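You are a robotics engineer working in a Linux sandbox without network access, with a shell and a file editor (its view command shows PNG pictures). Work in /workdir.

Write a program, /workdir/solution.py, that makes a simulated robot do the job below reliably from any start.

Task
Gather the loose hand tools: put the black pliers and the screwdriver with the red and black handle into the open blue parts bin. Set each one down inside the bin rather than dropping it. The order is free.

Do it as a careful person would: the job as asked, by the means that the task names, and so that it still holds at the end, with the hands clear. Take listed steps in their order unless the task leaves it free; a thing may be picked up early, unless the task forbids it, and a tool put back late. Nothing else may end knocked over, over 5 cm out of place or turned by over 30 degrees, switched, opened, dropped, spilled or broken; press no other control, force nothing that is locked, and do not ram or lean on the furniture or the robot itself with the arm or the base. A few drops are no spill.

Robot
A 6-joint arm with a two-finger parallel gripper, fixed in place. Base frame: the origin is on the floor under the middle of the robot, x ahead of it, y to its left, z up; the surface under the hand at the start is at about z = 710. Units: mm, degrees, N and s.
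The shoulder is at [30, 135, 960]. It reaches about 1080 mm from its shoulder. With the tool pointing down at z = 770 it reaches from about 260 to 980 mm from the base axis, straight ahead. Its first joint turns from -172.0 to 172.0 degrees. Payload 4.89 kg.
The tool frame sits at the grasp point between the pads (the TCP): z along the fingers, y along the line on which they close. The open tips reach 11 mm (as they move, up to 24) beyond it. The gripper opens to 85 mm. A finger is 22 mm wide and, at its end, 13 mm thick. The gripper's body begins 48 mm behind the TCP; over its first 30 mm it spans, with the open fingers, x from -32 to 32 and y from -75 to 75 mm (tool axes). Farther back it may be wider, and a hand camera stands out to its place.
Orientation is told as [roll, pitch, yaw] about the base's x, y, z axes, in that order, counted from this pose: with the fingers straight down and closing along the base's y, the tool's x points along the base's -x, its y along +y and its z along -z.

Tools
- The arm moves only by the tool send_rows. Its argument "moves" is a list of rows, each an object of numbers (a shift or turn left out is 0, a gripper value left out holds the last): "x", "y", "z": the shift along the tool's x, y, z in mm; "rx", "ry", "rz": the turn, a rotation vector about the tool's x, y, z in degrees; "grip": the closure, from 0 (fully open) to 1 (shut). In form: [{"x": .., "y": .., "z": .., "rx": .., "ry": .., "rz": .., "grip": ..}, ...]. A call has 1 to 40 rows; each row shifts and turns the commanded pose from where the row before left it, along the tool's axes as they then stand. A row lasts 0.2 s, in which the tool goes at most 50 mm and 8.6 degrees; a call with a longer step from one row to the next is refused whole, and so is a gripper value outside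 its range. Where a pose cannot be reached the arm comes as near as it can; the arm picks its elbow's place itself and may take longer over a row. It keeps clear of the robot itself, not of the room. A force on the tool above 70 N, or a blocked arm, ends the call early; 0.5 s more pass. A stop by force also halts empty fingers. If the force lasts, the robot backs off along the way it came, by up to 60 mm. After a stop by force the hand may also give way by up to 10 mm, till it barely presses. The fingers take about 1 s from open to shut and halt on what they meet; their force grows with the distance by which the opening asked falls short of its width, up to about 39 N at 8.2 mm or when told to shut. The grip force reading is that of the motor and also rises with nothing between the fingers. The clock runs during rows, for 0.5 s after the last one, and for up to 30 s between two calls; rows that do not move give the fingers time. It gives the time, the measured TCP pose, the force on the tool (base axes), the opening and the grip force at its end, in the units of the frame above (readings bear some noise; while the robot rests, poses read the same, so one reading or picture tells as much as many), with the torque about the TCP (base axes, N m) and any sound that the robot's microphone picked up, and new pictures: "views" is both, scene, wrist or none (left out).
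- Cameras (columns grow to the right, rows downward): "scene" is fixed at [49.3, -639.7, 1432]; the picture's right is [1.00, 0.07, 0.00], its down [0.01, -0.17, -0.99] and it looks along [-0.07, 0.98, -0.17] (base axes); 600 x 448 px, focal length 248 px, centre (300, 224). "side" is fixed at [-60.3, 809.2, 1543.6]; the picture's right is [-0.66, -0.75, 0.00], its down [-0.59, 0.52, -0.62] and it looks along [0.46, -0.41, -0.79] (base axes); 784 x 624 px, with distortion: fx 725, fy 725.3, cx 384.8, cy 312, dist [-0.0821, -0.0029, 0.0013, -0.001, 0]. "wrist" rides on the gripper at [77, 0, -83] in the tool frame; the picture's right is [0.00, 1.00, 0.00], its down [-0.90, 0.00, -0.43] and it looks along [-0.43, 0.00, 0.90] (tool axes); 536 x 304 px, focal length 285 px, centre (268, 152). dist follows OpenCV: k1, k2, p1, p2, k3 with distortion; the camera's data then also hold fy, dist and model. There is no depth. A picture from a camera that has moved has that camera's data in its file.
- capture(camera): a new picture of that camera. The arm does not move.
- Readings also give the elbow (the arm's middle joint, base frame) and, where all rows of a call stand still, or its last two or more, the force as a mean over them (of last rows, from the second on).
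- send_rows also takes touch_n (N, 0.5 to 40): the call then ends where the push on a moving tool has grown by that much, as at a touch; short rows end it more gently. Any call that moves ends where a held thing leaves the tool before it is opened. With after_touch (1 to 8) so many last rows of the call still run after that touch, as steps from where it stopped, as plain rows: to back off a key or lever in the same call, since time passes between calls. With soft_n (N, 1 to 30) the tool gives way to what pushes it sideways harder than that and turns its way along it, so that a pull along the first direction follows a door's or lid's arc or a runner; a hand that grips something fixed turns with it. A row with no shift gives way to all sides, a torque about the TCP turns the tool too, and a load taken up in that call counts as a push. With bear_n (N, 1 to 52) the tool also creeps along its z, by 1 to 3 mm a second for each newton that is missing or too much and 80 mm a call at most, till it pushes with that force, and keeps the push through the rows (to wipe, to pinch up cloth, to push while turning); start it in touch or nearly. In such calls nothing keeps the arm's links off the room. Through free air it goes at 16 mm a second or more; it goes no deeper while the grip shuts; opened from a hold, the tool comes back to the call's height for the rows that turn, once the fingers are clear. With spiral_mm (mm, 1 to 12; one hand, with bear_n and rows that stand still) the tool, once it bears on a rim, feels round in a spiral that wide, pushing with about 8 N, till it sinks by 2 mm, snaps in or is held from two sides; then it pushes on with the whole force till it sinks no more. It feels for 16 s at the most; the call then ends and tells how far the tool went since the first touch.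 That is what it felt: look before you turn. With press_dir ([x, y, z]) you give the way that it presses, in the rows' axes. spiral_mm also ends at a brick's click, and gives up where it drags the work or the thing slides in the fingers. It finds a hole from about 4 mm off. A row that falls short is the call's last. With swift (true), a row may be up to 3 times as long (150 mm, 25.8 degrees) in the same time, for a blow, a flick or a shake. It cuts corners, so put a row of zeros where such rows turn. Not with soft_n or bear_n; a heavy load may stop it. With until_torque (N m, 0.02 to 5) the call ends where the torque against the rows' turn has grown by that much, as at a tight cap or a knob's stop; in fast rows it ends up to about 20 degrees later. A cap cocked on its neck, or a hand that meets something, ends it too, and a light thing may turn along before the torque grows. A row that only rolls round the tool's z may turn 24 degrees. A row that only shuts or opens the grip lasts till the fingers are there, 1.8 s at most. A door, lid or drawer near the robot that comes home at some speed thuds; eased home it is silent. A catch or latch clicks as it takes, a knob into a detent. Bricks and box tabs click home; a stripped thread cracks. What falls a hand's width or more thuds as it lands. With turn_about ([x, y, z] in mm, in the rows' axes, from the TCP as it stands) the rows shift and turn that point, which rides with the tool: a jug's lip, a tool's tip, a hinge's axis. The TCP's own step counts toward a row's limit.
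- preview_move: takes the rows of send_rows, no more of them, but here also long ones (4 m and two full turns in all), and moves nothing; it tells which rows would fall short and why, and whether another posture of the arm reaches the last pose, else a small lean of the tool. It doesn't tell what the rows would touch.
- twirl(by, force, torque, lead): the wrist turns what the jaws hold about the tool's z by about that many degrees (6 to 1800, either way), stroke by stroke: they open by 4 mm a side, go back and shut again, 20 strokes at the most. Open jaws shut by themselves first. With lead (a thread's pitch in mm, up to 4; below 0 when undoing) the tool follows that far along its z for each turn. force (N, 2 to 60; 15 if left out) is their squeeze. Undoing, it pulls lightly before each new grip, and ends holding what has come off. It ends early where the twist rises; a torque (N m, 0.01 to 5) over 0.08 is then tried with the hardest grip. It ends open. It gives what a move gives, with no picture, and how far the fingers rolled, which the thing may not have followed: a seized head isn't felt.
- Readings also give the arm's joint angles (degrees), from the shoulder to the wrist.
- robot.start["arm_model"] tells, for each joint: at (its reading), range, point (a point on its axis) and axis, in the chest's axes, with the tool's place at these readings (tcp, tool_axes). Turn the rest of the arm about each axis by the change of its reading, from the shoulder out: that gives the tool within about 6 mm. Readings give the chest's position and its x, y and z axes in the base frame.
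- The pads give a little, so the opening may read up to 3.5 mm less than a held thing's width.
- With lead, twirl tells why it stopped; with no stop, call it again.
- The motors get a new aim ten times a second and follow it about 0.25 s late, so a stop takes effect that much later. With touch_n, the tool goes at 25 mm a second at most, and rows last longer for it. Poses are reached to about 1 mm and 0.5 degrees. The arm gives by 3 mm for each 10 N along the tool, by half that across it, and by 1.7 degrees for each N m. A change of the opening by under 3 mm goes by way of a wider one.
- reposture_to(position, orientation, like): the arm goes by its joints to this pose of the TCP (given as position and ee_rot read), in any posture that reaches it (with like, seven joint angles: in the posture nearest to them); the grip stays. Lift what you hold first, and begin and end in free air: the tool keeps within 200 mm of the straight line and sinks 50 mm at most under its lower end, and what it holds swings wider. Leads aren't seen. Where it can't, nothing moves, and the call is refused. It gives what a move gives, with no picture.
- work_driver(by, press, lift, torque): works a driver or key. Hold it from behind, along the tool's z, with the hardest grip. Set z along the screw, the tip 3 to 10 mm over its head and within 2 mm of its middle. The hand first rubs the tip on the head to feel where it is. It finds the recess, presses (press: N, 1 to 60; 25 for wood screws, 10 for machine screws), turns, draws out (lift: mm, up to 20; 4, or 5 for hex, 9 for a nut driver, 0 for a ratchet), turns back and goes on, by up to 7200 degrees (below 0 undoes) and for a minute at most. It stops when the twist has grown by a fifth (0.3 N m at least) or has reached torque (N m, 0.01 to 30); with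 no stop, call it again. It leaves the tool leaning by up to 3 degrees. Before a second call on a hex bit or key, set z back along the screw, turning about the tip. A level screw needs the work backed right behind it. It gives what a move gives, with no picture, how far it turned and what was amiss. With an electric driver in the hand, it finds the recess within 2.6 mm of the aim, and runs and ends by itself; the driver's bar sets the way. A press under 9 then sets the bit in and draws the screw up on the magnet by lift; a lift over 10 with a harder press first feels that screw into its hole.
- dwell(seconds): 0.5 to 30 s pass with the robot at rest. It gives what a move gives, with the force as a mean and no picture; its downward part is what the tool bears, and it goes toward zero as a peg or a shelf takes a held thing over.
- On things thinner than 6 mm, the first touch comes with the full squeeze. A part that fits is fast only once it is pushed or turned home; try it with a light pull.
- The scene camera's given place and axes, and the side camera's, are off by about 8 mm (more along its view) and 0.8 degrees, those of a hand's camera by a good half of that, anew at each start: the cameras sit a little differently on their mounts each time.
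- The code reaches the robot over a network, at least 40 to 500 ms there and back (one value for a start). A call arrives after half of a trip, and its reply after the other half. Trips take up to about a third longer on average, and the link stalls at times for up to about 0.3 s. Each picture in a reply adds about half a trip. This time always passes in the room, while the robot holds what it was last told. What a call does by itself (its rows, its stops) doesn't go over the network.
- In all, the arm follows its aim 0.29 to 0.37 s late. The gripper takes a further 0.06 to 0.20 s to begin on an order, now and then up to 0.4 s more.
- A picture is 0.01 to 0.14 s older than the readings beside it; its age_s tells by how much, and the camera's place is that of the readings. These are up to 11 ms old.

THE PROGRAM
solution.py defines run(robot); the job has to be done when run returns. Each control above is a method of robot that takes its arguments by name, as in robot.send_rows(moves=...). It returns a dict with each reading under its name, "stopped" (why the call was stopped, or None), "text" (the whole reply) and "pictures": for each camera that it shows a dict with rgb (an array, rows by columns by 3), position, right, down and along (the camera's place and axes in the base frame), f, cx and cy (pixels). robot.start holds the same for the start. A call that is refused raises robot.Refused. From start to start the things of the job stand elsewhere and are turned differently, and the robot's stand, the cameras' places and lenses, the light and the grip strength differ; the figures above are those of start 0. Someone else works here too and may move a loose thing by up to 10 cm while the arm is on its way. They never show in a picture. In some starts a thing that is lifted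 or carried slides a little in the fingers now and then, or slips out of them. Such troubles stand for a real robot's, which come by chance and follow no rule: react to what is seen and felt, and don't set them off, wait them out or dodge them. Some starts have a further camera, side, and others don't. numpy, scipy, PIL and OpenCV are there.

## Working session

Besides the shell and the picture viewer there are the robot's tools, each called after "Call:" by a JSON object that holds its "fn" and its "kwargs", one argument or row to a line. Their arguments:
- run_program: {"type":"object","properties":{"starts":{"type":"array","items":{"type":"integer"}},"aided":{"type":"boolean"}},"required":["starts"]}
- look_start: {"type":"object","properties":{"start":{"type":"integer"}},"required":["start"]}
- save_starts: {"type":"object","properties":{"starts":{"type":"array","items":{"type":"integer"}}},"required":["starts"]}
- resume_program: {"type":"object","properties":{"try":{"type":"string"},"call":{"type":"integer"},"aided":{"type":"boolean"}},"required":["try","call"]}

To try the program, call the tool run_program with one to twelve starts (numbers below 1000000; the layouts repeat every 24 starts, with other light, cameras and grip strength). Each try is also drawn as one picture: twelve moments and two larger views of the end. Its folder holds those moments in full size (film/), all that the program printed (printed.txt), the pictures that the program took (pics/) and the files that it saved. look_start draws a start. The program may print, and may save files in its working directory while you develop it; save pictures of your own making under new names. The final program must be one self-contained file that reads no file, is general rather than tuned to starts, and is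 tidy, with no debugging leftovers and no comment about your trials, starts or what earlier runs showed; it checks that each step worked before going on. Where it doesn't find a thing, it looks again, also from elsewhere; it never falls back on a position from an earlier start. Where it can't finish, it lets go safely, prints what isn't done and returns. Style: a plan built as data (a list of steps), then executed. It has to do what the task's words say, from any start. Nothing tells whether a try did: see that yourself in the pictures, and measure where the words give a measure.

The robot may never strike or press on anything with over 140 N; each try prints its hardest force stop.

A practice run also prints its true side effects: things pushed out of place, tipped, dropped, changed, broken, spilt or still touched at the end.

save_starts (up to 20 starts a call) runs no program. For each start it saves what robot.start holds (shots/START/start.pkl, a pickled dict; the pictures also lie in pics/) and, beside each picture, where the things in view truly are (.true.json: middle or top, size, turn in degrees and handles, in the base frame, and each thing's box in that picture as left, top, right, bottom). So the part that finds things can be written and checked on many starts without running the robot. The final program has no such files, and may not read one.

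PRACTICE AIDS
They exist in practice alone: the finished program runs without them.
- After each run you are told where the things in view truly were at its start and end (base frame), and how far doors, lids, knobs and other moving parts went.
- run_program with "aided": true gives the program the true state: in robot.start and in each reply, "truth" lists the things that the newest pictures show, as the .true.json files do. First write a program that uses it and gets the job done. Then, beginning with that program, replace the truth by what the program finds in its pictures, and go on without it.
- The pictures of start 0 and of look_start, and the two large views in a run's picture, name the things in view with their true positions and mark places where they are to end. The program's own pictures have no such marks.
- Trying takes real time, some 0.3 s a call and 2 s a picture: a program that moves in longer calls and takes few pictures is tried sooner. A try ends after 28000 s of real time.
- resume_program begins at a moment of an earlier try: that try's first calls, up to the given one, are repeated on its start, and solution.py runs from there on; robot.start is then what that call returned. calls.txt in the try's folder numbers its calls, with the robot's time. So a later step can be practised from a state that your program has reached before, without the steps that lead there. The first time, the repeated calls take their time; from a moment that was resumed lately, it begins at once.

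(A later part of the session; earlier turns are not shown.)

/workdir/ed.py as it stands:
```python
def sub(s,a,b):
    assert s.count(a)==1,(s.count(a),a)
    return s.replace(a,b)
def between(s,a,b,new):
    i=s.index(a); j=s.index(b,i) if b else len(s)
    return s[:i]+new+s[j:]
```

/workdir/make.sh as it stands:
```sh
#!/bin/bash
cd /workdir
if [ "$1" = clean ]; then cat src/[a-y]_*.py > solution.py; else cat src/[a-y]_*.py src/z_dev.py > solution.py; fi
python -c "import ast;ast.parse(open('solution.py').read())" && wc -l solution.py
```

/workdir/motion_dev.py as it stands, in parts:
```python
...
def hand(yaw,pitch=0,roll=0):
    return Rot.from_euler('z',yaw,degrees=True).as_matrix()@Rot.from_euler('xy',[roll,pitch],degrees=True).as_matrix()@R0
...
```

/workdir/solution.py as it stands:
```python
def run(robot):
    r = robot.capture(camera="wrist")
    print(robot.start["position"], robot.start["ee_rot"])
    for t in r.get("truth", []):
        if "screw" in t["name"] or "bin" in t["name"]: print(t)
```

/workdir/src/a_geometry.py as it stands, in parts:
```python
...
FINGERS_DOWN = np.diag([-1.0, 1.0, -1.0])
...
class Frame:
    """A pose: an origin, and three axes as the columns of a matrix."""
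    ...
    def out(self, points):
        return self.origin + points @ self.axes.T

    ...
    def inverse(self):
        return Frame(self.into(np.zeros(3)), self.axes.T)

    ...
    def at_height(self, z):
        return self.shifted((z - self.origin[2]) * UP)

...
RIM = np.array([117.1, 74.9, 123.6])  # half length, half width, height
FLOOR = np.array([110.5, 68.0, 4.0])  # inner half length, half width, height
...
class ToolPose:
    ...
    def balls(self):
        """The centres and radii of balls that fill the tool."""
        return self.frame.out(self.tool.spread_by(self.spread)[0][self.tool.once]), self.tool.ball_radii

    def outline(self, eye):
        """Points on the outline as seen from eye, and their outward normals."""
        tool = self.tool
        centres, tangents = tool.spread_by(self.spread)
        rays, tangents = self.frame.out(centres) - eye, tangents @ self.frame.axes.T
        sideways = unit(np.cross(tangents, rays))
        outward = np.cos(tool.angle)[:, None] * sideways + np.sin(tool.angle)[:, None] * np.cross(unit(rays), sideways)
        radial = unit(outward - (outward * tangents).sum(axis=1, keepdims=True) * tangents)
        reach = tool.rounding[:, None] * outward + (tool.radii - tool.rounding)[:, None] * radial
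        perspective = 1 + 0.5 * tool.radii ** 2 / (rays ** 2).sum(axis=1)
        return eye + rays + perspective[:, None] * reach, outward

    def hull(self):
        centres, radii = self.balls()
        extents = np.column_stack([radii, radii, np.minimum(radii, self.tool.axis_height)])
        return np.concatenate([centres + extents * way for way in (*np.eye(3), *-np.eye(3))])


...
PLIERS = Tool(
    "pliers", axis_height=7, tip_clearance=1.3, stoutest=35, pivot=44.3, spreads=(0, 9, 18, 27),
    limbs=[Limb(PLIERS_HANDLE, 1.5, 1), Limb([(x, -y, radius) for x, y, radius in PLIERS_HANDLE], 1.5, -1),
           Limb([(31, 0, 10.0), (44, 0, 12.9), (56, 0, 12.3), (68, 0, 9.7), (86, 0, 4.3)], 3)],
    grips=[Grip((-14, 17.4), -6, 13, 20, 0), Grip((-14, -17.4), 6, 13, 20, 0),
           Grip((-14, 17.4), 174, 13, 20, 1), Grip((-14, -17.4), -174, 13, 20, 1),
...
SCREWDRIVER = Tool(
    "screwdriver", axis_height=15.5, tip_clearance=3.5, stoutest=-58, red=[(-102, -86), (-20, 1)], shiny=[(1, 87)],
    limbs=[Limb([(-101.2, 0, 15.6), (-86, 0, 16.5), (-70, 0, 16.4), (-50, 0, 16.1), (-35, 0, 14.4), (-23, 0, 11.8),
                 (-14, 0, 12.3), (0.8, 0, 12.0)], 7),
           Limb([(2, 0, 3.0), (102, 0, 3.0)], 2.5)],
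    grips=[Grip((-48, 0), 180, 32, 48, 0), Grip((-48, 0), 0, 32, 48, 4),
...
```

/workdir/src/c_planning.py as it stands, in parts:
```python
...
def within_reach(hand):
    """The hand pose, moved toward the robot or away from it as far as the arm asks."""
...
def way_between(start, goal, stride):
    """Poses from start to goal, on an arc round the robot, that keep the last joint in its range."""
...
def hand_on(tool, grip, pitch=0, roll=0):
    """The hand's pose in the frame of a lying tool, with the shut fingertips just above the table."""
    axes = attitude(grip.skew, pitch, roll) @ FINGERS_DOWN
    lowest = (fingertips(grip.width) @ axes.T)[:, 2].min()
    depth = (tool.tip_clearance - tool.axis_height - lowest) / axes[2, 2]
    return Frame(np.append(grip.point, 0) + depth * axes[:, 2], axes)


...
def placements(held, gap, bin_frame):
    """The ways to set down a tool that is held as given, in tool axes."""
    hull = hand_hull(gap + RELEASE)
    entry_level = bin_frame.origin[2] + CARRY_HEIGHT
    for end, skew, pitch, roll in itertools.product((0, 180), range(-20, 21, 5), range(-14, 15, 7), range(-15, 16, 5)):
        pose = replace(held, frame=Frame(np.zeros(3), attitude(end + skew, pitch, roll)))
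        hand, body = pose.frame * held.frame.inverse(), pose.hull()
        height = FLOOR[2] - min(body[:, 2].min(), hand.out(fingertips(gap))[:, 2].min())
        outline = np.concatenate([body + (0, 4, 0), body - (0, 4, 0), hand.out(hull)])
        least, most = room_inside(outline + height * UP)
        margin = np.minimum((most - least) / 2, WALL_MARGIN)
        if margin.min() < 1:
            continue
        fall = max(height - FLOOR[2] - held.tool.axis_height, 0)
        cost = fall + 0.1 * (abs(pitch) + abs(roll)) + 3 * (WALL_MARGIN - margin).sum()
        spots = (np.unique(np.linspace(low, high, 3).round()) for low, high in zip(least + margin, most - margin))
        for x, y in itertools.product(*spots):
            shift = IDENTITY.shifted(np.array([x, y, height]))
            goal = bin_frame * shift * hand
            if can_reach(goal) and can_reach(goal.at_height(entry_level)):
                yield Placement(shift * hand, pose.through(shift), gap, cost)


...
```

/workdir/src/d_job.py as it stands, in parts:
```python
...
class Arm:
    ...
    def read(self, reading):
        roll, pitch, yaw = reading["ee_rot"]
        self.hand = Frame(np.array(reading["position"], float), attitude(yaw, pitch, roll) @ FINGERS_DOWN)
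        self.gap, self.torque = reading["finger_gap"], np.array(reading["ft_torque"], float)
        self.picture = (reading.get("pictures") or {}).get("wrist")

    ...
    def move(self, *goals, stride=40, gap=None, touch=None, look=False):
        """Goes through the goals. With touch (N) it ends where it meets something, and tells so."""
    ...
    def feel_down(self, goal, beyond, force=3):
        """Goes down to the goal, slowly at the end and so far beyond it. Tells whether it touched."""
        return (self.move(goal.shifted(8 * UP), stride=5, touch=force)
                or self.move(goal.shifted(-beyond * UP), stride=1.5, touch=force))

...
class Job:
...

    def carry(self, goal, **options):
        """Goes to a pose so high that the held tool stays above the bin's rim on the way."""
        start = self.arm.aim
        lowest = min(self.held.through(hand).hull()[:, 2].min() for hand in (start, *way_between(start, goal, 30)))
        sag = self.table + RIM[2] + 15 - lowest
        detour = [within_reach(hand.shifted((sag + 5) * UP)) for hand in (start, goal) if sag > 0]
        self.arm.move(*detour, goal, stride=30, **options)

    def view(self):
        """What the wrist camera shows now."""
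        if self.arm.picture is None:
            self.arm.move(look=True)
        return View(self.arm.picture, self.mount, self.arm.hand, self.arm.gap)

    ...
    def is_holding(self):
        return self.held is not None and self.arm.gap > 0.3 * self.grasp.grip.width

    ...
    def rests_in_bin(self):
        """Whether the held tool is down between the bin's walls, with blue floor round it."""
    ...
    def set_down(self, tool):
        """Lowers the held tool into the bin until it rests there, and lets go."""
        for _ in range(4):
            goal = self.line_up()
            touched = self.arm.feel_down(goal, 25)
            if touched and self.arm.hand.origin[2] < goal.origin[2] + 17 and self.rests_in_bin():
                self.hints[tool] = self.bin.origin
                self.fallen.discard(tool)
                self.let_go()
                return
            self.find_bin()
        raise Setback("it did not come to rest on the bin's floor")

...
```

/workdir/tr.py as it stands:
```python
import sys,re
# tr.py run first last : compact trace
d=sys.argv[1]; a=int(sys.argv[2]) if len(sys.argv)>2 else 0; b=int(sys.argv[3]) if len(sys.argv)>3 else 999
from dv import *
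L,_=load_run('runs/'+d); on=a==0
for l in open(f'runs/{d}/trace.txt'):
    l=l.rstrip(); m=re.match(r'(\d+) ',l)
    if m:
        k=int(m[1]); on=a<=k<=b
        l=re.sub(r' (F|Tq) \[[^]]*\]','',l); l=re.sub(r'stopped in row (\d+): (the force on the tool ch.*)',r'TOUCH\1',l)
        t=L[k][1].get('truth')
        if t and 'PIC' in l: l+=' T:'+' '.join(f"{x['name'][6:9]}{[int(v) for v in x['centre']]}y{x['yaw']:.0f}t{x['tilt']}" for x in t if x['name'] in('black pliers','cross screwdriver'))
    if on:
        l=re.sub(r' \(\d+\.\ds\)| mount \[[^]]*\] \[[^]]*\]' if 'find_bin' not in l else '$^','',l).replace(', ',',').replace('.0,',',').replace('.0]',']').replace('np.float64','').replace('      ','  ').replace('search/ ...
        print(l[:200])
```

```bash
cd /workdir && cat runs/024_start110/printed.txt; python tr.py 024_start110 30 140 | cut -c1-220
```

```text
Trying to put the screwdriver into the bin: it slipped out of the fingers.
Trying to put the screwdriver into the bin: it slipped out of the fingers.
Done: pliers set down in the bin.
Done: screwdriver set down in the bin.
30 find_tool/look 151.5 err [-0.1,-0.3,0] [60.3,669.5,1170.4] [0,12.2,89.9] gap 85.3 0.1 j -10.4 PIC
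  fit_bin [302.6,731.2,709.8] [0,0,-106] sup 0.97 ov 0.98
  spot_tool sd [405,481] 5 sp 0 sc 0.42;  [306,478] 180 sp 0 sc 0.40;  [480,499] 15 sp 0 sc 0.25;
  fit_tool sd [405,474.9,725.3] [-0,0,6.9] sp 0.0 sup 0.78 inhand [-95.5,-345,-476.1] [12.1,-1.5,-83.2]
  fit_tool sd [308.6,481.9,725.3] [0,-0,178] sp 0.0 sup 0.52 inhand [-88.9,-248.6,-474.7] [-12.2,-0.4,88.1]
31 find_tool/look 157.2 err [-0.8,-0.8,0.8] [433.5,514.5,1010.5] [0.2,16.8,54.1] gap 85.3 0.1 j -10.6 PIC
  spot_tool sd [403,473] 5 sp 0 sc 0.73;  [304,461] -170 sp 0 sc 0.69;  [328,524] 140 sp 0 sc 0.34;
  fit_tool sd [408.4,474.4,725.2] [0,-0,5.4] sp 0.0 sup 0.90 inhand [37.2,-4.2,-286.7] [12.7,-11.1,-49.9]
  fit_tool sd [307,459.9,725.2] [-0,-0,-169.4] sp 0.0 sup 0.53 inhand [-30.9,69.4,-307.6] [-11.6,12.2,135.3]
  best_grasp (-48,0) sk 180 op 48 [-48,0,11.5] [0,0,180] cost 0.6
32 reach_for/travel 164.9 err [-0.6,-1.1,0.4] [360.5,469.4,887.8] [0,0.1,-174.5] gap 47.7 0.1 j -142.0
33 reach_for 170.6 err [-0.2,-0.4,0.1] [360.9,470.2,782.5] [0,0.1,-174.5] gap 47.7 0.1 j -142.0 PIC
  fit_tool sd [407.7,474.3,725] [-0,0.2,5.3] sp 0.0 sup 1.00 inhand [-46.9,0.4,-57.6] [-0,0.3,179.8]
34 reach_for 172.5 err [-0.5,-1.3,0] [359.9,469.2,782.4] [0,0.1,-174.5] gap 47.7 0.1 j -142.0
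35 reach_for/feel_down 175.6 err [-0.2,-1.6,0.4] [360.2,469.2,739.3] [0,0.1,-174.5] gap 47.7 0.0 j -142.0
36 reach_for/feel_down 178.0 err [-0.3,-1.3,0] [360,469.7,731.3] [0,0,-174.5] gap 47.7 0.0 j -142.0  TOUCH8
37 reach_for 179.7 err [-0.2,-1.1,0.3] [360.1,470,737.2] [0,0.1,-174.5] gap 47.7 0.1 j -142.0 PIC
  fit_tool sd [407.8,474.7,724.4] [0,0.8,5.4] sp 0.0 sup 1.00 inhand [-47.9,-0.1,-12.9] [0,0.9,179.9]
38 pick_up/set_gap 181.6 err [-0.2,-1.1,0.3] [360.1,470,737.2] [0,0.1,-174.5] gap 33.1 30.4 j -142.0
39 pick_up 184.1 err [0,0,0] [360.2,469.3,827.6] [0.1,0,-174.5] gap 0.2 19.3 j -142.0 PIC stopped in row 9: the held thing left the tool; the commande
RECOVER <run_path>.Slip: it slipped out of the fingers
40 recover/recover/rise 186.2 err [0,0,0.9] [360.2,469.3,888.7] [0,0.1,-174.5] gap 0.2 18.6 j -142.0
41 find_tool/look/rise 188.5 err [0,0.1,1.2] [360.2,469.4,1010.6] [0,0.1,-174.5] gap 0.2 19.2 j -142.0
42 find_tool/look 193.9 err [-0.2,0.3,0.5] [386.6,511.1,1009.6] [-0.2,16.9,57.6] gap 85.4 0.1 j -11.1 PIC
  spot_tool sd [400,479] 5 sp 0 sc 0.74;  [301,464] -170 sp 0 sc 0.70;  [325,527] 140 sp 0 sc 0.33;
  fit_tool sd [404.9,478.1,725.2] [-0,-0,5.8] sp 0.0 sup 0.88 inhand [65.4,-32.2,-277.4] [13.5,-10.2,-53]
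  fit_tool sd [303.9,462.5,725.2] [-0,-0,-168.6] sp 0.0 sup 0.50 inhand [1,44.8,-296.7] [-12.5,11.5,132.5]
  spot_tool sd [400,479] 5 sp 0 sc 0.74;  [301,464] -170 sp 0 sc 0.70;  [325,527] 140 sp 0 sc 0.33;
  fit_tool sd [404.9,478.1,725.2] [-0,-0,5.8] sp 0.0 sup 0.88 inhand [65.4,-32.2,-277.4] [13.5,-10.2,-53]
  fit_tool sd [303.9,462.5,725.2] [-0,-0,-168.6] sp 0.0 sup 0.50 inhand [1,44.8,-296.7] [-12.5,11.5,132.5]
  best_grasp (-48,0) sk 180 op 48 [-48,0,11.5] [0,0,180] cost 1.1
43 reach_for/travel 202.5 err [0.9,0.2,0.3] [358.2,473.3,887.4] [-0.1,0.1,-174.2] gap 48.4 0.1 j -141.9
44 reach_for 208.0 err [0.8,0.5,0] [357.7,473.6,782.3] [-0.1,0.1,-174.2] gap 48.4 0.1 j -141.9 PIC
  fit_tool sd [404.7,478.5,724.9] [-0,0.1,5.8] sp 0.0 sup 1.00 inhand [-47.2,-0.1,-57.5] [-0.1,0.2,180]
45 reach_for 209.9 err [0.2,0.4,0.3] [356.6,473.8,782.5] [-0.1,0.1,-174.2] gap 48.4 0.0 j -141.8
46 reach_for/feel_down 213.0 err [0,0.3,0] [356.6,473.7,738.7] [-0.1,0.1,-174.2] gap 48.4 0.1 j -141.8
47 reach_for/feel_down 215.4 err [-0,1.4,0] [356.7,474.7,731.3] [-0.1,0.1,-174.2] gap 48.4 0.1 j -141.7  TOUCH8
48 reach_for 217.2 err [-0.3,0.8,0.3] [356.5,473.7,737.2] [-0.1,0.1,-174.2] gap 48.5 0.1 j -141.8 PIC
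  fit_tool sd [404.7,478.8,724.3] [0,0.8,5.9] sp 0.0 sup 1.00 inhand [-48.5,-0.2,-12.9] [-0.1,0.9,-179.9]
49 pick_up/set_gap 219.4 err [-0.4,0.7,0.3] [356.4,473.6,737.2] [-0.1,0.1,-174.2] gap 33.2 29.8 j -141.8
50 pick_up 222.9 err [0.1,0.3,-0.6] [356.9,473.2,887] [-0.1,0,-174.2] gap 33.4 29.6 j -141.8 PIC
  fit_tool sd [405,478.8,875] [0.1,0.8,5.5] sp 0.0 sup 0.95 inhand [-48.4,-0.7,-12] [-0,0.8,179.7]
  best_placement tool [4,-24,18.8] [15,7,-175] hand [50.4,-16.1,35.4] [-15,-6.2,5.1] cost 2.2
51 set_down/line_up/carry 238.0 err [0.7,0.3,0.4] [274.1,687,888.3] [-14.8,-5.8,-100.9] gap 31.6 30.0 j 158.5 PIC
  fit_tool sd [278.1,732.7,867.7] [15.1,8.9,81.1] sp 0.0 sup 0.83 inhand [-47.5,-0.5,-16.6] [0,3.5,-178.9]
  fit_bin [303.3,731.7,709.8] [0,0,-106] sup 1.00 ov 0.99
  best_placement tool [4,-25,18.8] [15,7,-175] hand [50,-17.9,37.8] [-14.8,-3.9,3] cost 2.2
52 set_down/line_up 244.5 err [0.4,0.4,1.2] [272.5,688.6,888.9] [-14.8,-3.7,-103.1] gap 31.6 30.3 j 160.4
53 set_down/feel_down 250.7 err [1.7,-0.5,0] [273.7,687.7,770.2] [-14.8,-3.6,-102.9] gap 31.6 29.9 j 160.1  TOUCH27
54 set_down/find_bin/look/rise 254.0 err [1.4,-1.6,-0.2] [273.4,686.6,1009.6] [-14.6,-3.8,-102.9] gap 31.6 29.4 j 160.2
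55 set_down/find_bin/look 262.6 err [1.1,-0.6,0.8] [264.6,762.3,1010.6] [-0.3,17.1,141.4] gap 31.6 30.0 j -70.5 PIC
  spot_bin [302.3,730.7,709.8] [0,0,-105]
56 set_down/find_bin/look 268.9 err [1.6,-1.4,1.1] [352.1,731.3,1032.3] [0,16.9,1.6] gap 31.6 30.3 j 51.4 PIC
57 set_down/find_bin/look 275.0 err [2.1,-1.8,1.2] [264.4,760.4,1032.1] [-0.3,17.2,141.1] gap 31.6 30.0 j -70.2 PIC
  spot_bin [303.1,729.9,709.8] [0,0,-107]
  fit_bin [303.1,732.5,709.8] [0,0,-106.1] sup 0.99 ov 0.94
  best_placement tool [4,-25,18.8] [15,7,-175] hand [50,-17.9,37.8] [-14.8,-3.9,3] cost 2.2
58 set_down/line_up/carry 289.3 err [1.4,-1.2,0.8] [272,689.5,887.7] [-15,-3.7,-102.8] gap 31.6 29.4 j 160.2 PIC
  fit_tool sd [274.6,732.4,865.3] [15.4,7.2,81.5] sp 0.0 sup 0.55 inhand [-43.8,-1.7,-20.7] [0.1,4.5,-176.8]
  fit_tool sd [273.1,730.5,857.1] [16.2,18.8,82.6] sp 0.0 sup 0.87 inhand [-42.1,-0.5,-29] [0.3,15.9,-178.9]
  fit_bin [300,733.4,709.8] [0,0,-106.6] sup 0.05 ov 0.71
59 set_down/line_up/find_bin/look/rise 292.3 err [2.1,-1.1,0.2] [272.7,689.6,1009.1] [-14.8,-3.8,-103] gap 31.6 30.0 j 160.4
60 set_down/line_up/find_bin/look 300.9 err [2.1,-1.4,0.5] [264.7,762.9,1009.7] [-0.2,16.9,141.4] gap 31.6 29.2 j -70.6 PIC
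  spot_bin [345.3,717.5,709.8] [0,0,-108]
61 set_down/line_up/find_bin/look 307.2 err [1.8,-1.8,0.7] [394.5,715.6,1031.6] [0.4,16.9,-1.9] gap 31.6 29.5 j 51.7 PIC
62 set_down/line_up/find_bin/look 313.3 err [2.9,-1.4,1.2] [309.5,750.5,1032.1] [-0.2,17,137.9] gap 31.6 29.7 j -70.4 PIC
  spot_bin [343,717.7,709.8] [0,0,-109]
  fit_bin [344.3,719.3,709.8] [0,0,-109.3] sup 0.99 ov 0.94
  best_placement tool [4,-27,20.4] [15,0,-175] hand [51.9,-18.9,36.3] [-15.6,15.1,-0.2] cost 2.4
63 set_down/line_up/carry 325.7 err [2.5,-1.9,0.8] [309.4,676.1,887.7] [-15.5,15.1,-109.7] gap 31.6 29.9 j 161.7 PIC
  fit_tool sd [317.8,722.8,879.2] [14.5,-11.6,74.8] sp 0.0 sup 0.54 inhand [-42.9,-2.1,-21.8] [0.1,4.5,-176.6]
  fit_tool sd [316.6,723.6,868.8] [14.9,1.3,76] sp 0.0 sup 0.97 inhand [-40.6,-0.7,-31.9] [0.3,17.3,-178.8]
  fit_bin [344.2,719.3,709.8] [0,0,-109.3] sup 1.00 ov 0.96
  best_placement tool [5,-31,19.5] [15,0,-170] hand [51.7,-18.2,37.3] [-15.7,16.4,4.3] cost 1.5
64 set_down/line_up 332.0 err [2.6,-1.7,0.5] [310.2,676.4,887.5] [-15.5,16.8,-105.3] gap 31.6 29.7 j 156.7
65 set_down/feel_down 338.3 err [3.7,-2.2,0] [311.2,675.9,765.3] [-15.5,16.8,-105.1] gap 31.6 30.3 j 156.4  TOUCH27
66 set_down/find_bin/look/rise 341.6 err [2.4,-2.4,1.1] [309.9,675.7,1010.9] [-15.6,16.9,-105.1] gap 31.6 29.5 j 156.5
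67 set_down/find_bin/look 350.4 err [2.3,-2.8,1.3] [306.8,751.4,1010.6] [-0.2,17.2,137.9] gap 31.6 29.8 j -70.1 PIC
  spot_bin [343.6,717.2,709.8] [0,0,-109]
68 set_down/find_bin/look 356.8 err [2.6,-2.8,1.7] [393,715.4,1032.4] [0.3,16.9,-1.5] gap 31.6 29.9 j 51.4 PIC
69 set_down/find_bin/look 362.9 err [2.7,-2.8,2] [306.8,749.7,1032.3] [-0.3,16.9,138] gap 31.6 29.5 j -70.4 PIC
  spot_bin [345,717.4,709.8] [0,0,-110]
  fit_bin [344.4,719.3,709.8] [0,0,-109.3] sup 0.99 ov 0.94
  best_placement tool [5,-31,19.5] [15,0,-170] hand [51.7,-18.2,37.3] [-15.7,16.4,4.3] cost 1.5
70 set_down/line_up/carry 376.6 err [3.1,-1.9,1.1] [310.6,677.2,887.4] [-15.7,16.6,-105] gap 31.6 30.1 j 156.3 PIC
  fit_tool sd [319.3,720.4,888] [15.5,-16.3,75.7] sp 0.0 sup 0.27 inhand [-42.3,0.6,-12.2] [0,0.5,-179.4]
  fit_tool sd [312.8,722.3,869.7] [15,-0.8,79.9] sp 0.0 sup 0.83 inhand [-37.3,-1.2,-31.1] [0.1,16.6,-179.5]
  fit_bin [344.4,719.3,709.8] [0,0,-109.3] sup 0.00 ov 0.77
71 set_down/line_up/find_bin/look/rise 379.8 err [2.8,-2.4,1.6] [310.3,676.7,1010] [-15.7,16.6,-105] gap 31.6 29.6 j 156.3
72 set_down/line_up/find_bin/look 388.6 err [2.8,-2.6,1.6] [307.5,751.8,1009.9] [-0.3,17.1,138.3] gap 31.6 30.0 j -70.6 PIC
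  spot_bin [372.8,707.3,709.8] [0,0,-114]
73 set_down/line_up/find_bin/look 394.9 err [3.4,-3,1.6] [422.6,703.4,1031.6] [0.1,17,-4.1] gap 31.6 29.8 j 51.7 PIC
74 set_down/line_up/find_bin/look 401.1 err [4.3,-2.7,1.5] [338.4,741.4,1031.4] [-0.3,17.3,135.6] gap 31.6 30.0 j -70.2 PIC
  spot_bin [371.8,708.5,709.8] [0,0,-115]
  fit_bin [372.8,709.1,709.8] [0,0,-115] sup 0.97 ov 0.95
  best_placement tool [4,-28,19.5] [15,0,-175] hand [47.9,-18.4,37.8] [-15.6,15.8,0.1] cost 1.5
75 set_down/line_up/carry 413.9 err [3.9,-2,1.5] [336.2,674.1,887.8] [-15.8,16.1,-114.9] gap 31.6 29.8 j 165.3 PIC
  fit_tool sd [350.6,712.2,886.8] [15.7,-15.5,65.3] sp 0.0 sup 0.32 inhand [-38.8,0.5,-12.6] [0,0.6,-180]
  fit_tool sd [349.9,720.2,876.5] [15.1,-3,69.9] sp 0.0 sup 0.32 inhand [-42.6,-0.2,-25.1] [0.3,13.8,-178.9]
  fit_tool sd [354.4,712.3,897.6] [17.3,-27.4,61.1] sp 0.0 sup 0.23 inhand [-43.3,1,-2.1] [0.1,-11.9,179.7]
  fit_tool sd [347.6,719.5,868.5] [15.4,8.8,72] sp 0.0 sup 0.44 inhand [-38.8,0.1,-32.5] [0,25.8,-180]
  fit_tool sd [356.3,708.5,907.3] [20.4,-39.5,55.7] sp 0.0 sup 0.18 inhand [-43.5,1.6,8.5] [0.3,-24.8,179.3]
  fit_tool sd [340.8,714,855.3] [16.4,24.6,75.8] sp 0.0 sup 0.89 inhand [-27.6,-0.7,-43.7] [-0.7,42,178.9]
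  fit_bin [360.6,715.9,709.8] [0,0,-118.9] sup 0.35 ov 0.55
76 set_down/line_up/find_bin/look/rise 418.1 err [4.3,-2.7,1.3] [336.6,673.4,1009.5] [-15.7,16.1,-115] gap 31.6 29.9 j 165.4
77 set_down/line_up/find_bin/look 426.9 err [3.5,-2.8,2] [336.8,743.1,1010.3] [-0.3,17.1,135.8] gap 31.6 29.8 j -70.3 PIC
  spot_bin [409.7,691.4,709.8] [0,0,-119]
78 set_down/line_up/find_bin/look 433.1 err [3.8,-3.9,2] [458.8,684.3,1031.8] [0.1,16.8,-7.1] gap 31.6 29.3 j 51.8 PIC
79 set_down/line_up/find_bin/look 439.3 err [4.5,-3.3,1.9] [376.7,727.3,1031.6] [-0.1,16.9,132.8] gap 31.6 30.0 j -70.5 PIC
  spot_bin [408.1,692.4,709.8] [0,0,-119]
  fit_bin [409.6,693.6,709.8] [0,0,-118.9] sup 0.98 ov 0.95
  best_placement tool [9,-32,30.6] [15,14,-170] hand [52.5,-19.3,55.4] [-16.5,26.7,-0.5] cost 14.0
80 set_down/line_up/carry 450.4 err [3.9,-2.8,1.9] [367.2,657.3,887.9] [-16.7,27.3,-119.5] gap 31.6 29.7 j 166.7
81 set_down/line_up/carry 451.5 err [3.9,-2.8,1.7] [367.2,657.3,887.7] [-16.7,27.2,-119.5] gap 31.6 29.8 j 166.7 PIC
  fit_tool sd [379.6,697.2,894.1] [13.7,-26.2,67.1] sp 0.0 sup 0.50 inhand [-39.3,-4.7,-14.9] [0.1,2.5,-174.6]
  fit_tool sd [384.1,708,889.5] [15.4,-14.7,64.2] sp 0.0 sup 0.41 inhand [-47.5,-3.4,-24.4] [-0,12.9,179.8]
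  fit_tool sd [382.9,691.4,904.8] [18.3,-38.9,57.5] sp 0.0 sup 0.29 inhand [-41.1,-2.5,-2.7] [-0.2,-12,-178.9]
  fit_tool sd [380.6,705.6,879.2] [14.7,-2.3,69.3] sp 0.0 sup 0.44 inhand [-39.3,-3.1,-32] [0.7,26.2,-178.3]
  fit_tool sd [385.8,687.4,915.3] [23.6,-50.6,49.8] sp 0.0 sup 0.26 inhand [-44.1,-1.1,8.5] [-0.1,-24.8,-179.8]
  fit_tool sd [377.8,701.7,872] [15.2,10,72.1] sp 0.0 sup 0.75 inhand [-31.8,-2.3,-36.3] [0.8,38.8,-178.7]
  fit_tool sd [380.6,676.1,920.8] [32.3,-65.1,39.2] sp 0.0 sup 0.10 inhand [-35.6,-3.1,18.8] [-1.6,-40.1,-177.5]
  fit_bin [425.8,682.1,709.8] [0,0,-125.6] sup 0.20 ov 1.00
82 set_down/line_up/find_bin/look/rise 456.4 err [3.7,-2.5,1.7] [367,657.6,1009.7] [-16.4,26.8,-119.7] gap 31.6 30.0 j 167.2
83 set_down/line_up/find_bin/look 465.4 err [3.8,-3.1,2] [375.7,729.3,1010] [0,17.1,132.6] gap 31.6 29.6 j -70.0 PIC
  spot_bin [428.2,685.1,709.8] [0,0,-125]
84 set_down/line_up/find_bin/look 471.7 err [3.9,-3.6,2.1] [477.1,677.4,1031.7] [0.2,17,-8.5] gap 31.6 30.1 j 51.8 PIC
85 set_down/line_up/find_bin/look 477.8 err [4.8,-3.9,2.7] [396.3,721.3,1032.2] [-0.1,17,131.1] gap 31.6 29.4 j -70.1 PIC
  spot_bin [427.5,684.4,709.8] [0,0,-126]
  fit_bin [428.8,685.7,709.8] [0,0,-125.7] sup 0.99 ov 0.95
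  best_placement tool [10,-32,30.6] [15,14,-165] hand [51.9,-17.1,49.5] [-15.6,23.3,4] cost 14.0
86 set_down/line_up/carry 482.8 err [0,0,0] [393.8,704.8,1006.7] [-8.6,-0.4,68.9] gap 0.2 22.2 j -11.6  stopped in row 12: the held thing left the tool; the command
RECOVER <run_path>.Slip: it slipped out of the fingers
87 find_tool/look/rise 484.4 err [0.1,0.2,-0.6] [393.9,705,1009.2] [-8.6,-0.3,68.9] gap 0.2 22.4 j -11.6
88 find_tool/look 487.9 err [-0.1,-0.4,-0.5] [359,739.4,1009.5] [0.1,17.2,134.8] gap 85.1 0.0 j -70.8 PIC
  fit_bin [429.1,686,709.8] [0,0,-125.7] sup 0.97 ov 0.95
  spot_tool sd [440,703] -120 sp 0 sc 0.69;  [488,790] 65 sp 0 sc 0.64;  [491,640] -55 sp 0 sc 0.39;
  fit_tool sd [435.6,699.1,729.4] [0,0,-121.2] sp 0.0 sup 0.80 inhand [4,-26.4,-292] [-16.7,4.2,103.4]
  fit_tool sd [433.1,695.7,734.7] [-0.1,7.1,-120.4] sp 0.0 sup 0.90 inhand [1.8,-22.3,-287] [-17,11.3,102.1]
  fit_tool sd [432.1,696.5,751.4] [0.2,-5.4,-121.2] sp 0.0 sup 0.78 inhand [-2,-22.1,-270.8] [-16.4,-1,104.9]
  fit_tool sd [433.1,695.5,735.6] [0.2,17.5,-119.6] sp 0.0 sup 0.75 inhand [1.3,-22.1,-286.2] [-17.6,21.4,99.7]
  fit_tool sd [431.2,697.7,768] [0.8,-14.4,-122] sp 0.0 sup 0.79 inhand [-5.4,-22.3,-254.4] [-16.2,-9.8,106.8]
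  fit_tool sd [432.8,697,747.3] [0.8,34.9,-118.7] sp 0.0 sup 0.65 inhand [-0.9,-23,-274.7] [-20.3,38.1,93.9]
  fit_tool sd [431,699.1,778.4] [1.7,-22.9,-123] sp 0.0 sup 0.83 inhand [-7.4,-23.1,-244.2] [-16,-18.2,108.5]
  fit_tool sd [483.5,789.1,725.3] [0,-0,64.9] sp 0.0 sup 0.44 inhand [33.9,-123.8,-286.8] [16.2,-5.9,-70.7]
  fit_tool sd [480.6,786.2,734.9] [-0,11.8,64.8] sp 0.0 sup 0.44 inhand [31,-119.7,-277.7] [16.1,5.4,-67.6]
  fit_tool sd [481.6,786.9,743.1] [-0.1,-14,65.4] sp 0.0 sup 0.45 inhand [28.5,-121,-269.8] [16.9,-19.5,-74.3]
  fit_tool sd [476.4,780.4,756.4] [-0.5,21,63.7] sp 0.0 sup 0.45 inhand [23.6,-112.6,-257.4] [16.3,14.6,-65.9]
  fit_tool sd [478.6,782,761.4] [-0.1,-24.2,65.3] sp 0.0 sup 0.42 inhand [21.8,-115.4,-252.8] [18.4,-29.2,-77.9]
  fit_tool sd [473.7,776.9,769.7] [-1,29.5,63.2] sp 0.0 sup 0.44 inhand [19.1,-108.2,-244.9] [16.7,22.8,-63.7]
  fit_tool sd [474.3,778.3,776] [-1.4,-32.8,67.3] sp 0.0 sup 0.43 inhand [17.8,-109.6,-238.7] [18.8,-37.9,-79.2]
  fit_tool sd [486.1,627.8,725.3] [-0,0,-60.5] sp 0.0 sup 0.21 inhand [-77.2,-12.1,-321.4] [-4.6,16.6,164]
  fit_tool sd [483.6,628.9,730.5] [-1.1,10.9,-60.5] sp 0.0 sup 0.20 inhand [-76.3,-11.1,-315.7] [-6.1,27.4,163]
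  fit_tool sd [487.8,631.2,744.5] [0.7,-11.8,-58.5] sp 0.0 sup 0.23 inhand [-81.7,-15.7,-302.7] [-3.1,5,167]
  fit_tool sd [471,628.7,747.9] [-4.7,23.6,-66.6] sp 0.0 sup 0.20 inhand [-73.1,-2,-296.5] [-12.6,39.5,154.4]
  fit_tool sd [480.5,633.4,763.8] [2.8,-24.2,-61.9] sp 0.0 sup 0.19 inhand [-81,-12,-282.2] [-2,-7.6,164.6]
  fit_tool sd [467.9,636.6,766.6] [-3.6,36.7,-61.1] sp 0.0 sup 0.19 inhand [-71.2,-5.3,-276.3] [-11.2,53.1,158.7]
  fit_tool sd [461.2,646.3,767.7] [11.4,-42.8,-73.8] sp 0.0 sup 0.29 inhand [-60.3,-7.4,-271.8] [2.3,-27.3,156.6]
  fit_bin [429.1,686,709.8] [0,0,-125.7] sup 0.97 ov 0.95
  spot_tool sd [440,703] -120 sp 0 sc 0.69;  [488,790] 65 sp 0 sc 0.64;  [491,640] -55 sp 0 sc 0.39;
  fit_tool sd [435.6,699.1,729.4] [0,0,-121.2] sp 0.0 sup 0.80 inhand [4,-26.4,-292] [-16.7,4.2,103.4]
  fit_tool sd [433.1,695.7,734.7] [-0.1,7.1,-120.4] sp 0.0 sup 0.90 inhand [1.8,-22.3,-287] [-17,11.3,102.1]
  fit_tool sd [432.1,696.5,751.4] [0.2,-5.4,-121.2] sp 0.0 sup 0.78 inhand [-2,-22.1,-270.8] [-16.4,-1,104.9]
  fit_tool sd [433.1,695.5,735.6] [0.2,17.5,-119.6] sp 0.0 sup 0.75 inhand [1.3,-22.1,-286.2] [-17.6,21.4,99.7]
  fit_tool sd [431.2,697.7,768] [0.8,-14.4,-122] sp 0.0 sup 0.79 inhand [-5.4,-22.3,-254.4] [-16.2,-9.8,106.8]
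  fit_tool sd [432.8,697,747.3] [0.8,34.9,-118.7] sp 0.0 sup 0.65 inhand [-0.9,-23,-274.7] [-20.3,38.1,93.9]
  fit_tool sd [431,699.1,778.4] [1.7,-22.9,-123] sp 0.0 sup 0.83 inhand [-7.4,-23.1,-244.2] [-16,-18.2,108.5]
  fit_tool sd [483.5,789.1,725.3] [0,-0,64.9] sp 0.0 sup 0.44 inhand [33.9,-123.8,-286.8] [16.2,-5.9,-70.7]
  fit_tool sd [480.6,786.2,734.9] [-0,11.8,64.8] sp 0.0 sup 0.44 inhand [31,-119.7,-277.7] [16.1,5.4,-67.6]
  fit_tool sd [481.6,786.9,743.1] [-0.1,-14,65.4] sp 0.0 sup 0.45 inhand [28.5,-121,-269.8] [16.9,-19.5,-74.3]
  fit_tool sd [476.4,780.4,756.4] [-0.5,21,63.7] sp 0.0 sup 0.45 inhand [23.6,-112.6,-257.4] [16.3,14.6,-65.9]
  fit_tool sd [478.6,782,761.4] [-0.1,-24.2,65.3] sp 0.0 sup 0.42 inhand [21.8,-115.4,-252.8] [18.4,-29.2,-77.9]
  fit_tool sd [473.7,776.9,769.7] [-1,29.5,63.2] sp 0.0 sup 0.44 inhand [19.1,-108.2,-244.9] [16.7,22.8,-63.7]
  fit_tool sd [474.3,778.3,776] [-1.4,-32.8,67.3] sp 0.0 sup 0.43 inhand [17.8,-109.6,-238.7] [18.8,-37.9,-79.2]
  best_grasp (-48,0) sk 180 op 48 [-46.7,1.3,14.8] [5,-5,180] cost 11.2
89 reach_for/travel 512.3 err [-0.2,-1,0.1] [460.6,737.5,888.2] [4.9,-5.1,58.8] gap 48.0 0.0 j -8.2
90 reach_for 517.6 err [-0.5,0.7,0.1] [460.4,739.5,790.5] [4.9,-5.1,58.8] gap 48.0 0.0 j -8.1 PIC
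  fit_tool sd [430.2,693.8,737] [-0,1.7,-121.5] sp 0.0 sup 0.55 inhand [-59.2,-2,-48.4] [4.9,-3.4,179.5]
91 reach_for 520.1 err [-0.2,-0.1,0] [455.5,732.5,799.3] [5,-6.3,58.3] gap 48.0 0.0 j -7.7
92 reach_for/feel_down 523.2 err [-0.1,-1.1,0.7] [455.6,731.5,757.1] [5,-6.3,58.3] gap 48.0 0.0 j -7.7
93 reach_for/feel_down 527.1 err [-0,-0.3,0.8] [455.6,732.8,738.9] [4.9,-6.3,58.3] gap 48.0 0.0 j -7.6
94 reach_for 529.4 err [-0.3,-0.1,0.5] [455.3,732.9,753.2] [5,-6.3,58.3] gap 48.0 0.1 j -7.6 PIC
  fit_tool sd [432.4,694.8,744.2] [0,2.7,-120.5] sp 0.0 sup 0.97 inhand [-45.2,-0.8,-4] [4.9,-3.7,-179.1]
95 pick_up/set_gap 531.6 err [-0.5,-0.4,0.5] [455.1,732.6,753.2] [5.2,-6.6,58.3] gap 33.5 29.9 j -7.7
96 pick_up 535.0 err [-0.5,0.5,0.1] [450.5,727.2,887.4] [5.2,-6.7,58.3] gap 33.5 30.0 j -7.7 PIC
  fit_tool sd [428.2,689.2,880.2] [-0.2,0.8,-119.9] sp 0.0 sup 0.65 inhand [-44.6,-1.2,-1.9] [4.9,-6.1,-178.7]
  fit_tool sd [426.9,686.5,861.9] [0.2,14.2,-120.2] sp 0.0 sup 0.37 inhand [-49.7,-3.1,-19.7] [5.2,7.4,-177.9]
  fit_tool sd [428.8,688.2,884] [-1,-8.3,-116.8] sp 0.0 sup 0.37 inhand [-44.7,-1.8,2] [3.8,-15.4,-176.4]
  fit_tool sd [429.6,688.7,843.6] [0.9,27,-119.4] sp 0.0 sup 0.47 inhand [-48.5,-5.9,-38] [6.1,20,-175.9]
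  fit_tool sd [428.9,688.5,887.6] [-1.5,-21.1,-118.1] sp 0.0 sup 0.46 inhand [-44,-1.4,5.5] [3.9,-28,-179]
  fit_tool sd [432.6,696.9,839.8] [1.2,41.6,-119.7] sp 0.0 sup 0.26 inhand [-40.5,-4.6,-42.9] [7.2,34.6,-174.6]
  fit_tool sd [429,688.7,902] [-1.3,-33.6,-119.8] sp 0.0 sup 0.30 inhand [-42.1,-0.1,19.8] [5.2,-40.3,177.7]
  best_placement tool [8,-23,22.2] [15,7,-165] hand [49.2,-10.6,34] [-10,-13.2,14.8] cost 4.9
97 set_down/line_up/carry 549.0 err [-0.7,0.2,1] [391.5,652.4,888.4] [-10,-13.1,-110.7] gap 33.5 29.3 j 161.8 PIC
  fit_tool sd [405.6,693.9,875.3] [15,6,69.6] sp 0.0 sup 0.56 inhand [-45.6,-1,-3] [4.8,-7,-178.5]
  fit_tool sd [399.2,688.5,862] [15.9,17.2,72.5] sp 0.0 sup 0.45 inhand [-41.5,-2.5,-18.1] [5.2,4.6,-177.7]
  fit_tool sd [406.9,694.2,879] [14.6,-4.3,65.5] sp 0.0 sup 0.39 inhand [-45.6,-0.5,0.9] [5,-17.7,179.2]
  fit_tool sd [395.8,684.8,853.4] [16.9,31.1,74.5] sp 0.0 sup 0.43 inhand [-38.9,-2.6,-27.7] [5.2,18.6,-178.7]
  fit_tool sd [407.1,695.1,883.2] [14.2,-14.3,65.3] sp 0.0 sup 0.56 inhand [-45.4,-1.4,5] [4,-27.6,-179.1]
  fit_tool sd [389.5,679.3,844.3] [24.5,45.4,85.9] sp 0.0 sup 0.36 inhand [-33.8,-4.7,-38.8] [8.2,34.6,-172.7]
  fit_tool sd [409.7,690.6,897.3] [15.8,-29.1,59.5] sp 0.0 sup 0.15 inhand [-39.1,0.3,18.6] [5.2,-43.2,177.6]
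  fit_bin [428.2,685,709.8] [0,0,-125.8] sup 0.96 ov 0.96
  best_placement tool [6,-20,20.2] [15,7,-170] hand [48.7,-11.2,34] [-10,-14.1,9.7] cost 2.9
98 set_down/line_up 558.3 err [-0.6,0.3,0.8] [390.6,652.2,888] [-10.1,-14.2,-116.1] gap 33.5 30.0 j 166.7
99 set_down/feel_down 565.0 err [-0.4,1,0] [390.8,652.9,756] [-10.1,-14.1,-116.1] gap 33.5 30.2 j 166.8  TOUCH30
100 set_down/rests_in_bin/view 566.3 err [-0.4,1,0.1] [390.8,652.9,756.1] [-10.1,-14.1,-116.1] gap 33.5 29.6 j 166.8 PIC
  fit_tool sd [408.8,692.6,742.9] [15,6.4,63.9] sp 0.0 sup 0.62 inhand [-45.5,-0.9,-2.3] [4.8,-7.6,-178.6]
  fit_tool sd [404.5,689.4,733.3] [15.6,17.3,65.5] sp 0.0 sup 0.51 inhand [-43.2,-1.5,-13.1] [5.1,3.4,-179]
  fit_tool sd [409.7,693.5,747.1] [14.5,-1.7,64.1] sp 0.0 sup 0.35 inhand [-45.6,-1.2,2] [3.9,-15.5,-176.9]
  fit_tool sd [397.5,683.3,720.3] [17,32.6,68.9] sp 0.0 sup 0.47 inhand [-38,-2.5,-28.2] [5.1,19,-179]
  fit_tool sd [413.4,695.3,755.5] [14.4,-15.1,59] sp 0.0 sup 0.50 inhand [-46.7,-0.3,11.2] [4.2,-29.6,-179.7]
  fit_tool sd [393.3,681,712.7] [22.7,45.8,77.8] sp 0.0 sup 0.48 inhand [-36.1,-3.7,-36.9] [6.9,33.5,-175.1]
  fit_tool sd [413.5,693.3,759.5] [14.8,-25.5,56.2] sp 0.0 sup 0.50 inhand [-44,0,14.8] [4.1,-40.3,179.4]
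101 set_down/let_go/set_gap 570.7 err [-0.4,1,0.2] [390.8,652.9,756.2] [-10,-14.1,-116.1] gap 40.8 0.0 j 166.8
102 set_down/let_go/rise 574.2 err [-0.8,-0.9,-0.8] [390.4,651,1008.9] [-10.1,-14.1,-116] gap 40.8 0.0 j 166.7
103 find_tool/look 582.8 err [-0.8,-0.2,0.5] [395.1,721.5,1010.5] [-0.3,16.7,131.9] gap 84.8 0.1 j -71.0 PIC
  fit_bin [429.1,685.9,709.8] [0,0,-125.7] sup 0.99 ov 0.95
  spot_tool sd [404,684] 65 sp 0 sc 0.79;  [359,594] -115 sp 0 sc 0.68;  [449,609] -55 sp 0 sc 0.40;
  fit_tool sd [406.6,689.4,729.2] [0,0,63.5] sp 0.0 sup 0.82 inhand [50.6,14.3,-278.4] [15.7,-5.8,-69.2]
  fit_tool sd [362.9,596,729.3] [-0,-0,-113.4] sp 0.0 sup 0.37 inhand [11.9,109.3,-289.5] [-15.4,6.6,113.8]
  fit_tool sd [450.9,613.8,729.2] [0,-0,-51.4] sp 0.0 sup 0.24 inhand [-31.7,32,-303] [-1.3,16.6,176.5]
  fit_bin [429.1,685.9,709.8] [0,0,-125.7] sup 0.99 ov 0.95
  spot_tool sd [404,684] 65 sp 0 sc 0.79;  [359,594] -115 sp 0 sc 0.68;  [449,609] -55 sp 0 sc 0.40;
  fit_tool sd [406.6,689.4,729.2] [0,0,63.5] sp 0.0 sup 0.82 inhand [50.6,14.3,-278.4] [15.7,-5.8,-69.2]
  fit_tool sd [362.9,596,729.3] [-0,-0,-113.4] sp 0.0 sup 0.37 inhand [11.9,109.3,-289.5] [-15.4,6.6,113.8]
104 find_tool/look 588.5 err [0.4,-1,0.9] [265.6,762.1,1010.6] [-0.3,16.8,141.6] gap 84.8 0.1 j -70.9 PIC
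  fit_bin [429.1,685.8,709.8] [0,0,-125.8] sup 0.85 ov 0.75
105 find_tool/identify/find_bin/look 591.0 err [-1.3,-0.5,1.5] [395.2,722.6,1010.9] [-0.1,16.7,132.1] gap 84.8 0.1 j -71.2 PIC
  spot_bin [427.6,684.7,709.8] [0,0,-125]
106 find_tool/identify/find_bin/look 597.4 err [-0.4,-0.7,0.6] [476.8,677.4,1031.2] [0.2,17.2,-7.9] gap 84.8 0.1 j 51.1 PIC
107 find_tool/identify/find_bin/look 603.5 err [-0.2,-1.3,0.4] [395.1,720.8,1031.1] [-0.1,16.7,131.9] gap 84.8 0.0 j -71.0 PIC
  spot_bin [427.9,685.5,709.8] [0,0,-127]
  fit_bin [428.9,685.9,709.8] [0,0,-125.7] sup 0.99 ov 0.96
  spot_tool pl [418,691] -120 sp 0 sc 0.47;  [367,1117] 95 sp 0 sc 0.41;  [454,694] 80 sp 9 sc 0.39;
  fit_tool pl [413.7,695.7,720.8] [0,0,-121.4] sp -5.4 sup 0.28 inhand [-66.8,-38.3,-323.1] [-16.7,1.7,96.7]
  fit_tool pl [448.2,692.5,720.8] [-0,-0,76.5] sp 1.4 sup 0.68 inhand [-94.6,-57.1,-331.6] [15.4,-6.7,-66]
108 find_tool/look 608.1 err [0,-1.9,0.7] [396.5,721.7,1009.9] [-0.1,16.7,131.9] gap 84.8 0.1 j -71.0 PIC
  fit_bin [428.9,686,709.8] [0,0,-125.7] sup 0.99 ov 0.94
  spot_tool pl [450,695] 75 sp 0 sc 0.86;  [429,617] -105 sp 0 sc 0.43;  [447,692] -90 sp 0 sc 0.36;
  fit_tool pl [448.1,693.8,720.7] [0,-0,76.2] sp -0.1 sup 0.88 inhand [30.2,-19.3,-292.9] [14,-9.3,-56.8]
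```

```bash
cd /workdir && cat > /tmp/e1.py <<'EOF'
import sys; sys.path.insert(0,'/workdir')
from ed import *
p='src/d_job.py'; s=open(p).read()
s=between(s,'    def carry(self, goal','    def view(self):','''    def carry(self, goal, **options):
        """Goes to a pose so high that the held tool stays above the bin's rim, even if it hangs lower than it seems."""
        start, points = self.arm.aim, self.held.hull()
        droop = math.sin(math.radians(15)) * np.linalg.norm(points, axis=1)
        hang = max((droop - points @ hand.axes[2]).max() for hand in (start, *way_between(start, goal, 30)))
        level = self.table + RIM[2] + 20 + hang
        detour = [within_reach(hand.at_height(level)) for hand in (start, goal) if hand.origin[2] < level]
        self.arm.move(*detour, goal, stride=30, **options)

''')
s=sub(s,'''            touched = self.arm.feel_down(goal, 25)
            if touched and self.arm.hand.origin[2] < goal.origin[2] + 17 and self.rests_in_bin():
''','''            touched = self.arm.feel_down(goal, 25)
            if touched and 6 < self.arm.hand.origin[2] - goal.origin[2] < 60:
                self.arm.move(goal, stride=1.5, touch=7)  # if one end has landed first, a light push lays it level
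            if touched and self.arm.hand.origin[2] < goal.origin[2] + 17 and self.rests_in_bin():
''')
open(p,'w').write(s)
p='src/c_planning.py'; s=open(p).read()
s=sub(s,'''        fall = max(height - FLOOR[2] - held.tool.axis_height, 0)
''','''        fall = max(height + pose.centre()[2] - FLOOR[2] - held.tool.axis_height, 0)
''')
open(p,'w').write(s)
p='src/a_geometry.py'; s=open(p).read()
s=sub(s,'''    def outline(self, eye):
''','''    def centre(self):
        """The middle of the tool's bulk."""
        centres, radii = self.balls()
        return np.average(centres, axis=0, weights=radii ** 2)

    def outline(self, eye):
''')
open(p,'w').write(s)
EOF
python /tmp/e1.py && cat > fault3.py <<'EOF'

# ---- fault injection (development only): the tool hangs otherwise than believed
_Job2=Job
_grasps=grasps
_P={}
def grasps(pose,penalties):
    found=_grasps(pose,penalties)
    if pose.tool in _P:
        want=_P[pose.tool]; out=[]
        for g in found:
            e=Rotation.from_matrix(g.hand.axes@FINGERS_DOWN).as_euler('xyz',degrees=True)
            if abs(e[1]-want)<3: out.append(g)
        return out or found
    return found
class Job(_Job2):
    def __init__(s,r):
        super().__init__(r); k=int(r.start['pictures']['wrist']['rgb'].sum())%4
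        _P[SCREWDRIVER]=(15,25,-15,-25)[k]; _P[PLIERS]=(-15,15,20,-20)[k]; s.fake=False; print('PITCH',_P[PLIERS],_P[SCREWDRIVER])
    def pick_up(s,tool):
        s.fake=False; super().pick_up(tool)
        if tool in _P:
            del _P[tool]; s.fake=True; g=s.grasp.grip
            pinch=np.append(g.point,0); level=hand_on(tool,g).inverse()
            s.held=replace(s.held,frame=Frame(s.held.frame.out(pinch)-level.axes@pinch,level.axes))
    def measure_held(s,view):
        if s.fake and s.is_holding(): return
        super().measure_held(view)
EOF
./make.sh && cat fault3.py >> solution.py && awk 'length>120' src/[a-y]*.py
```

```text
1421 solution.py
```

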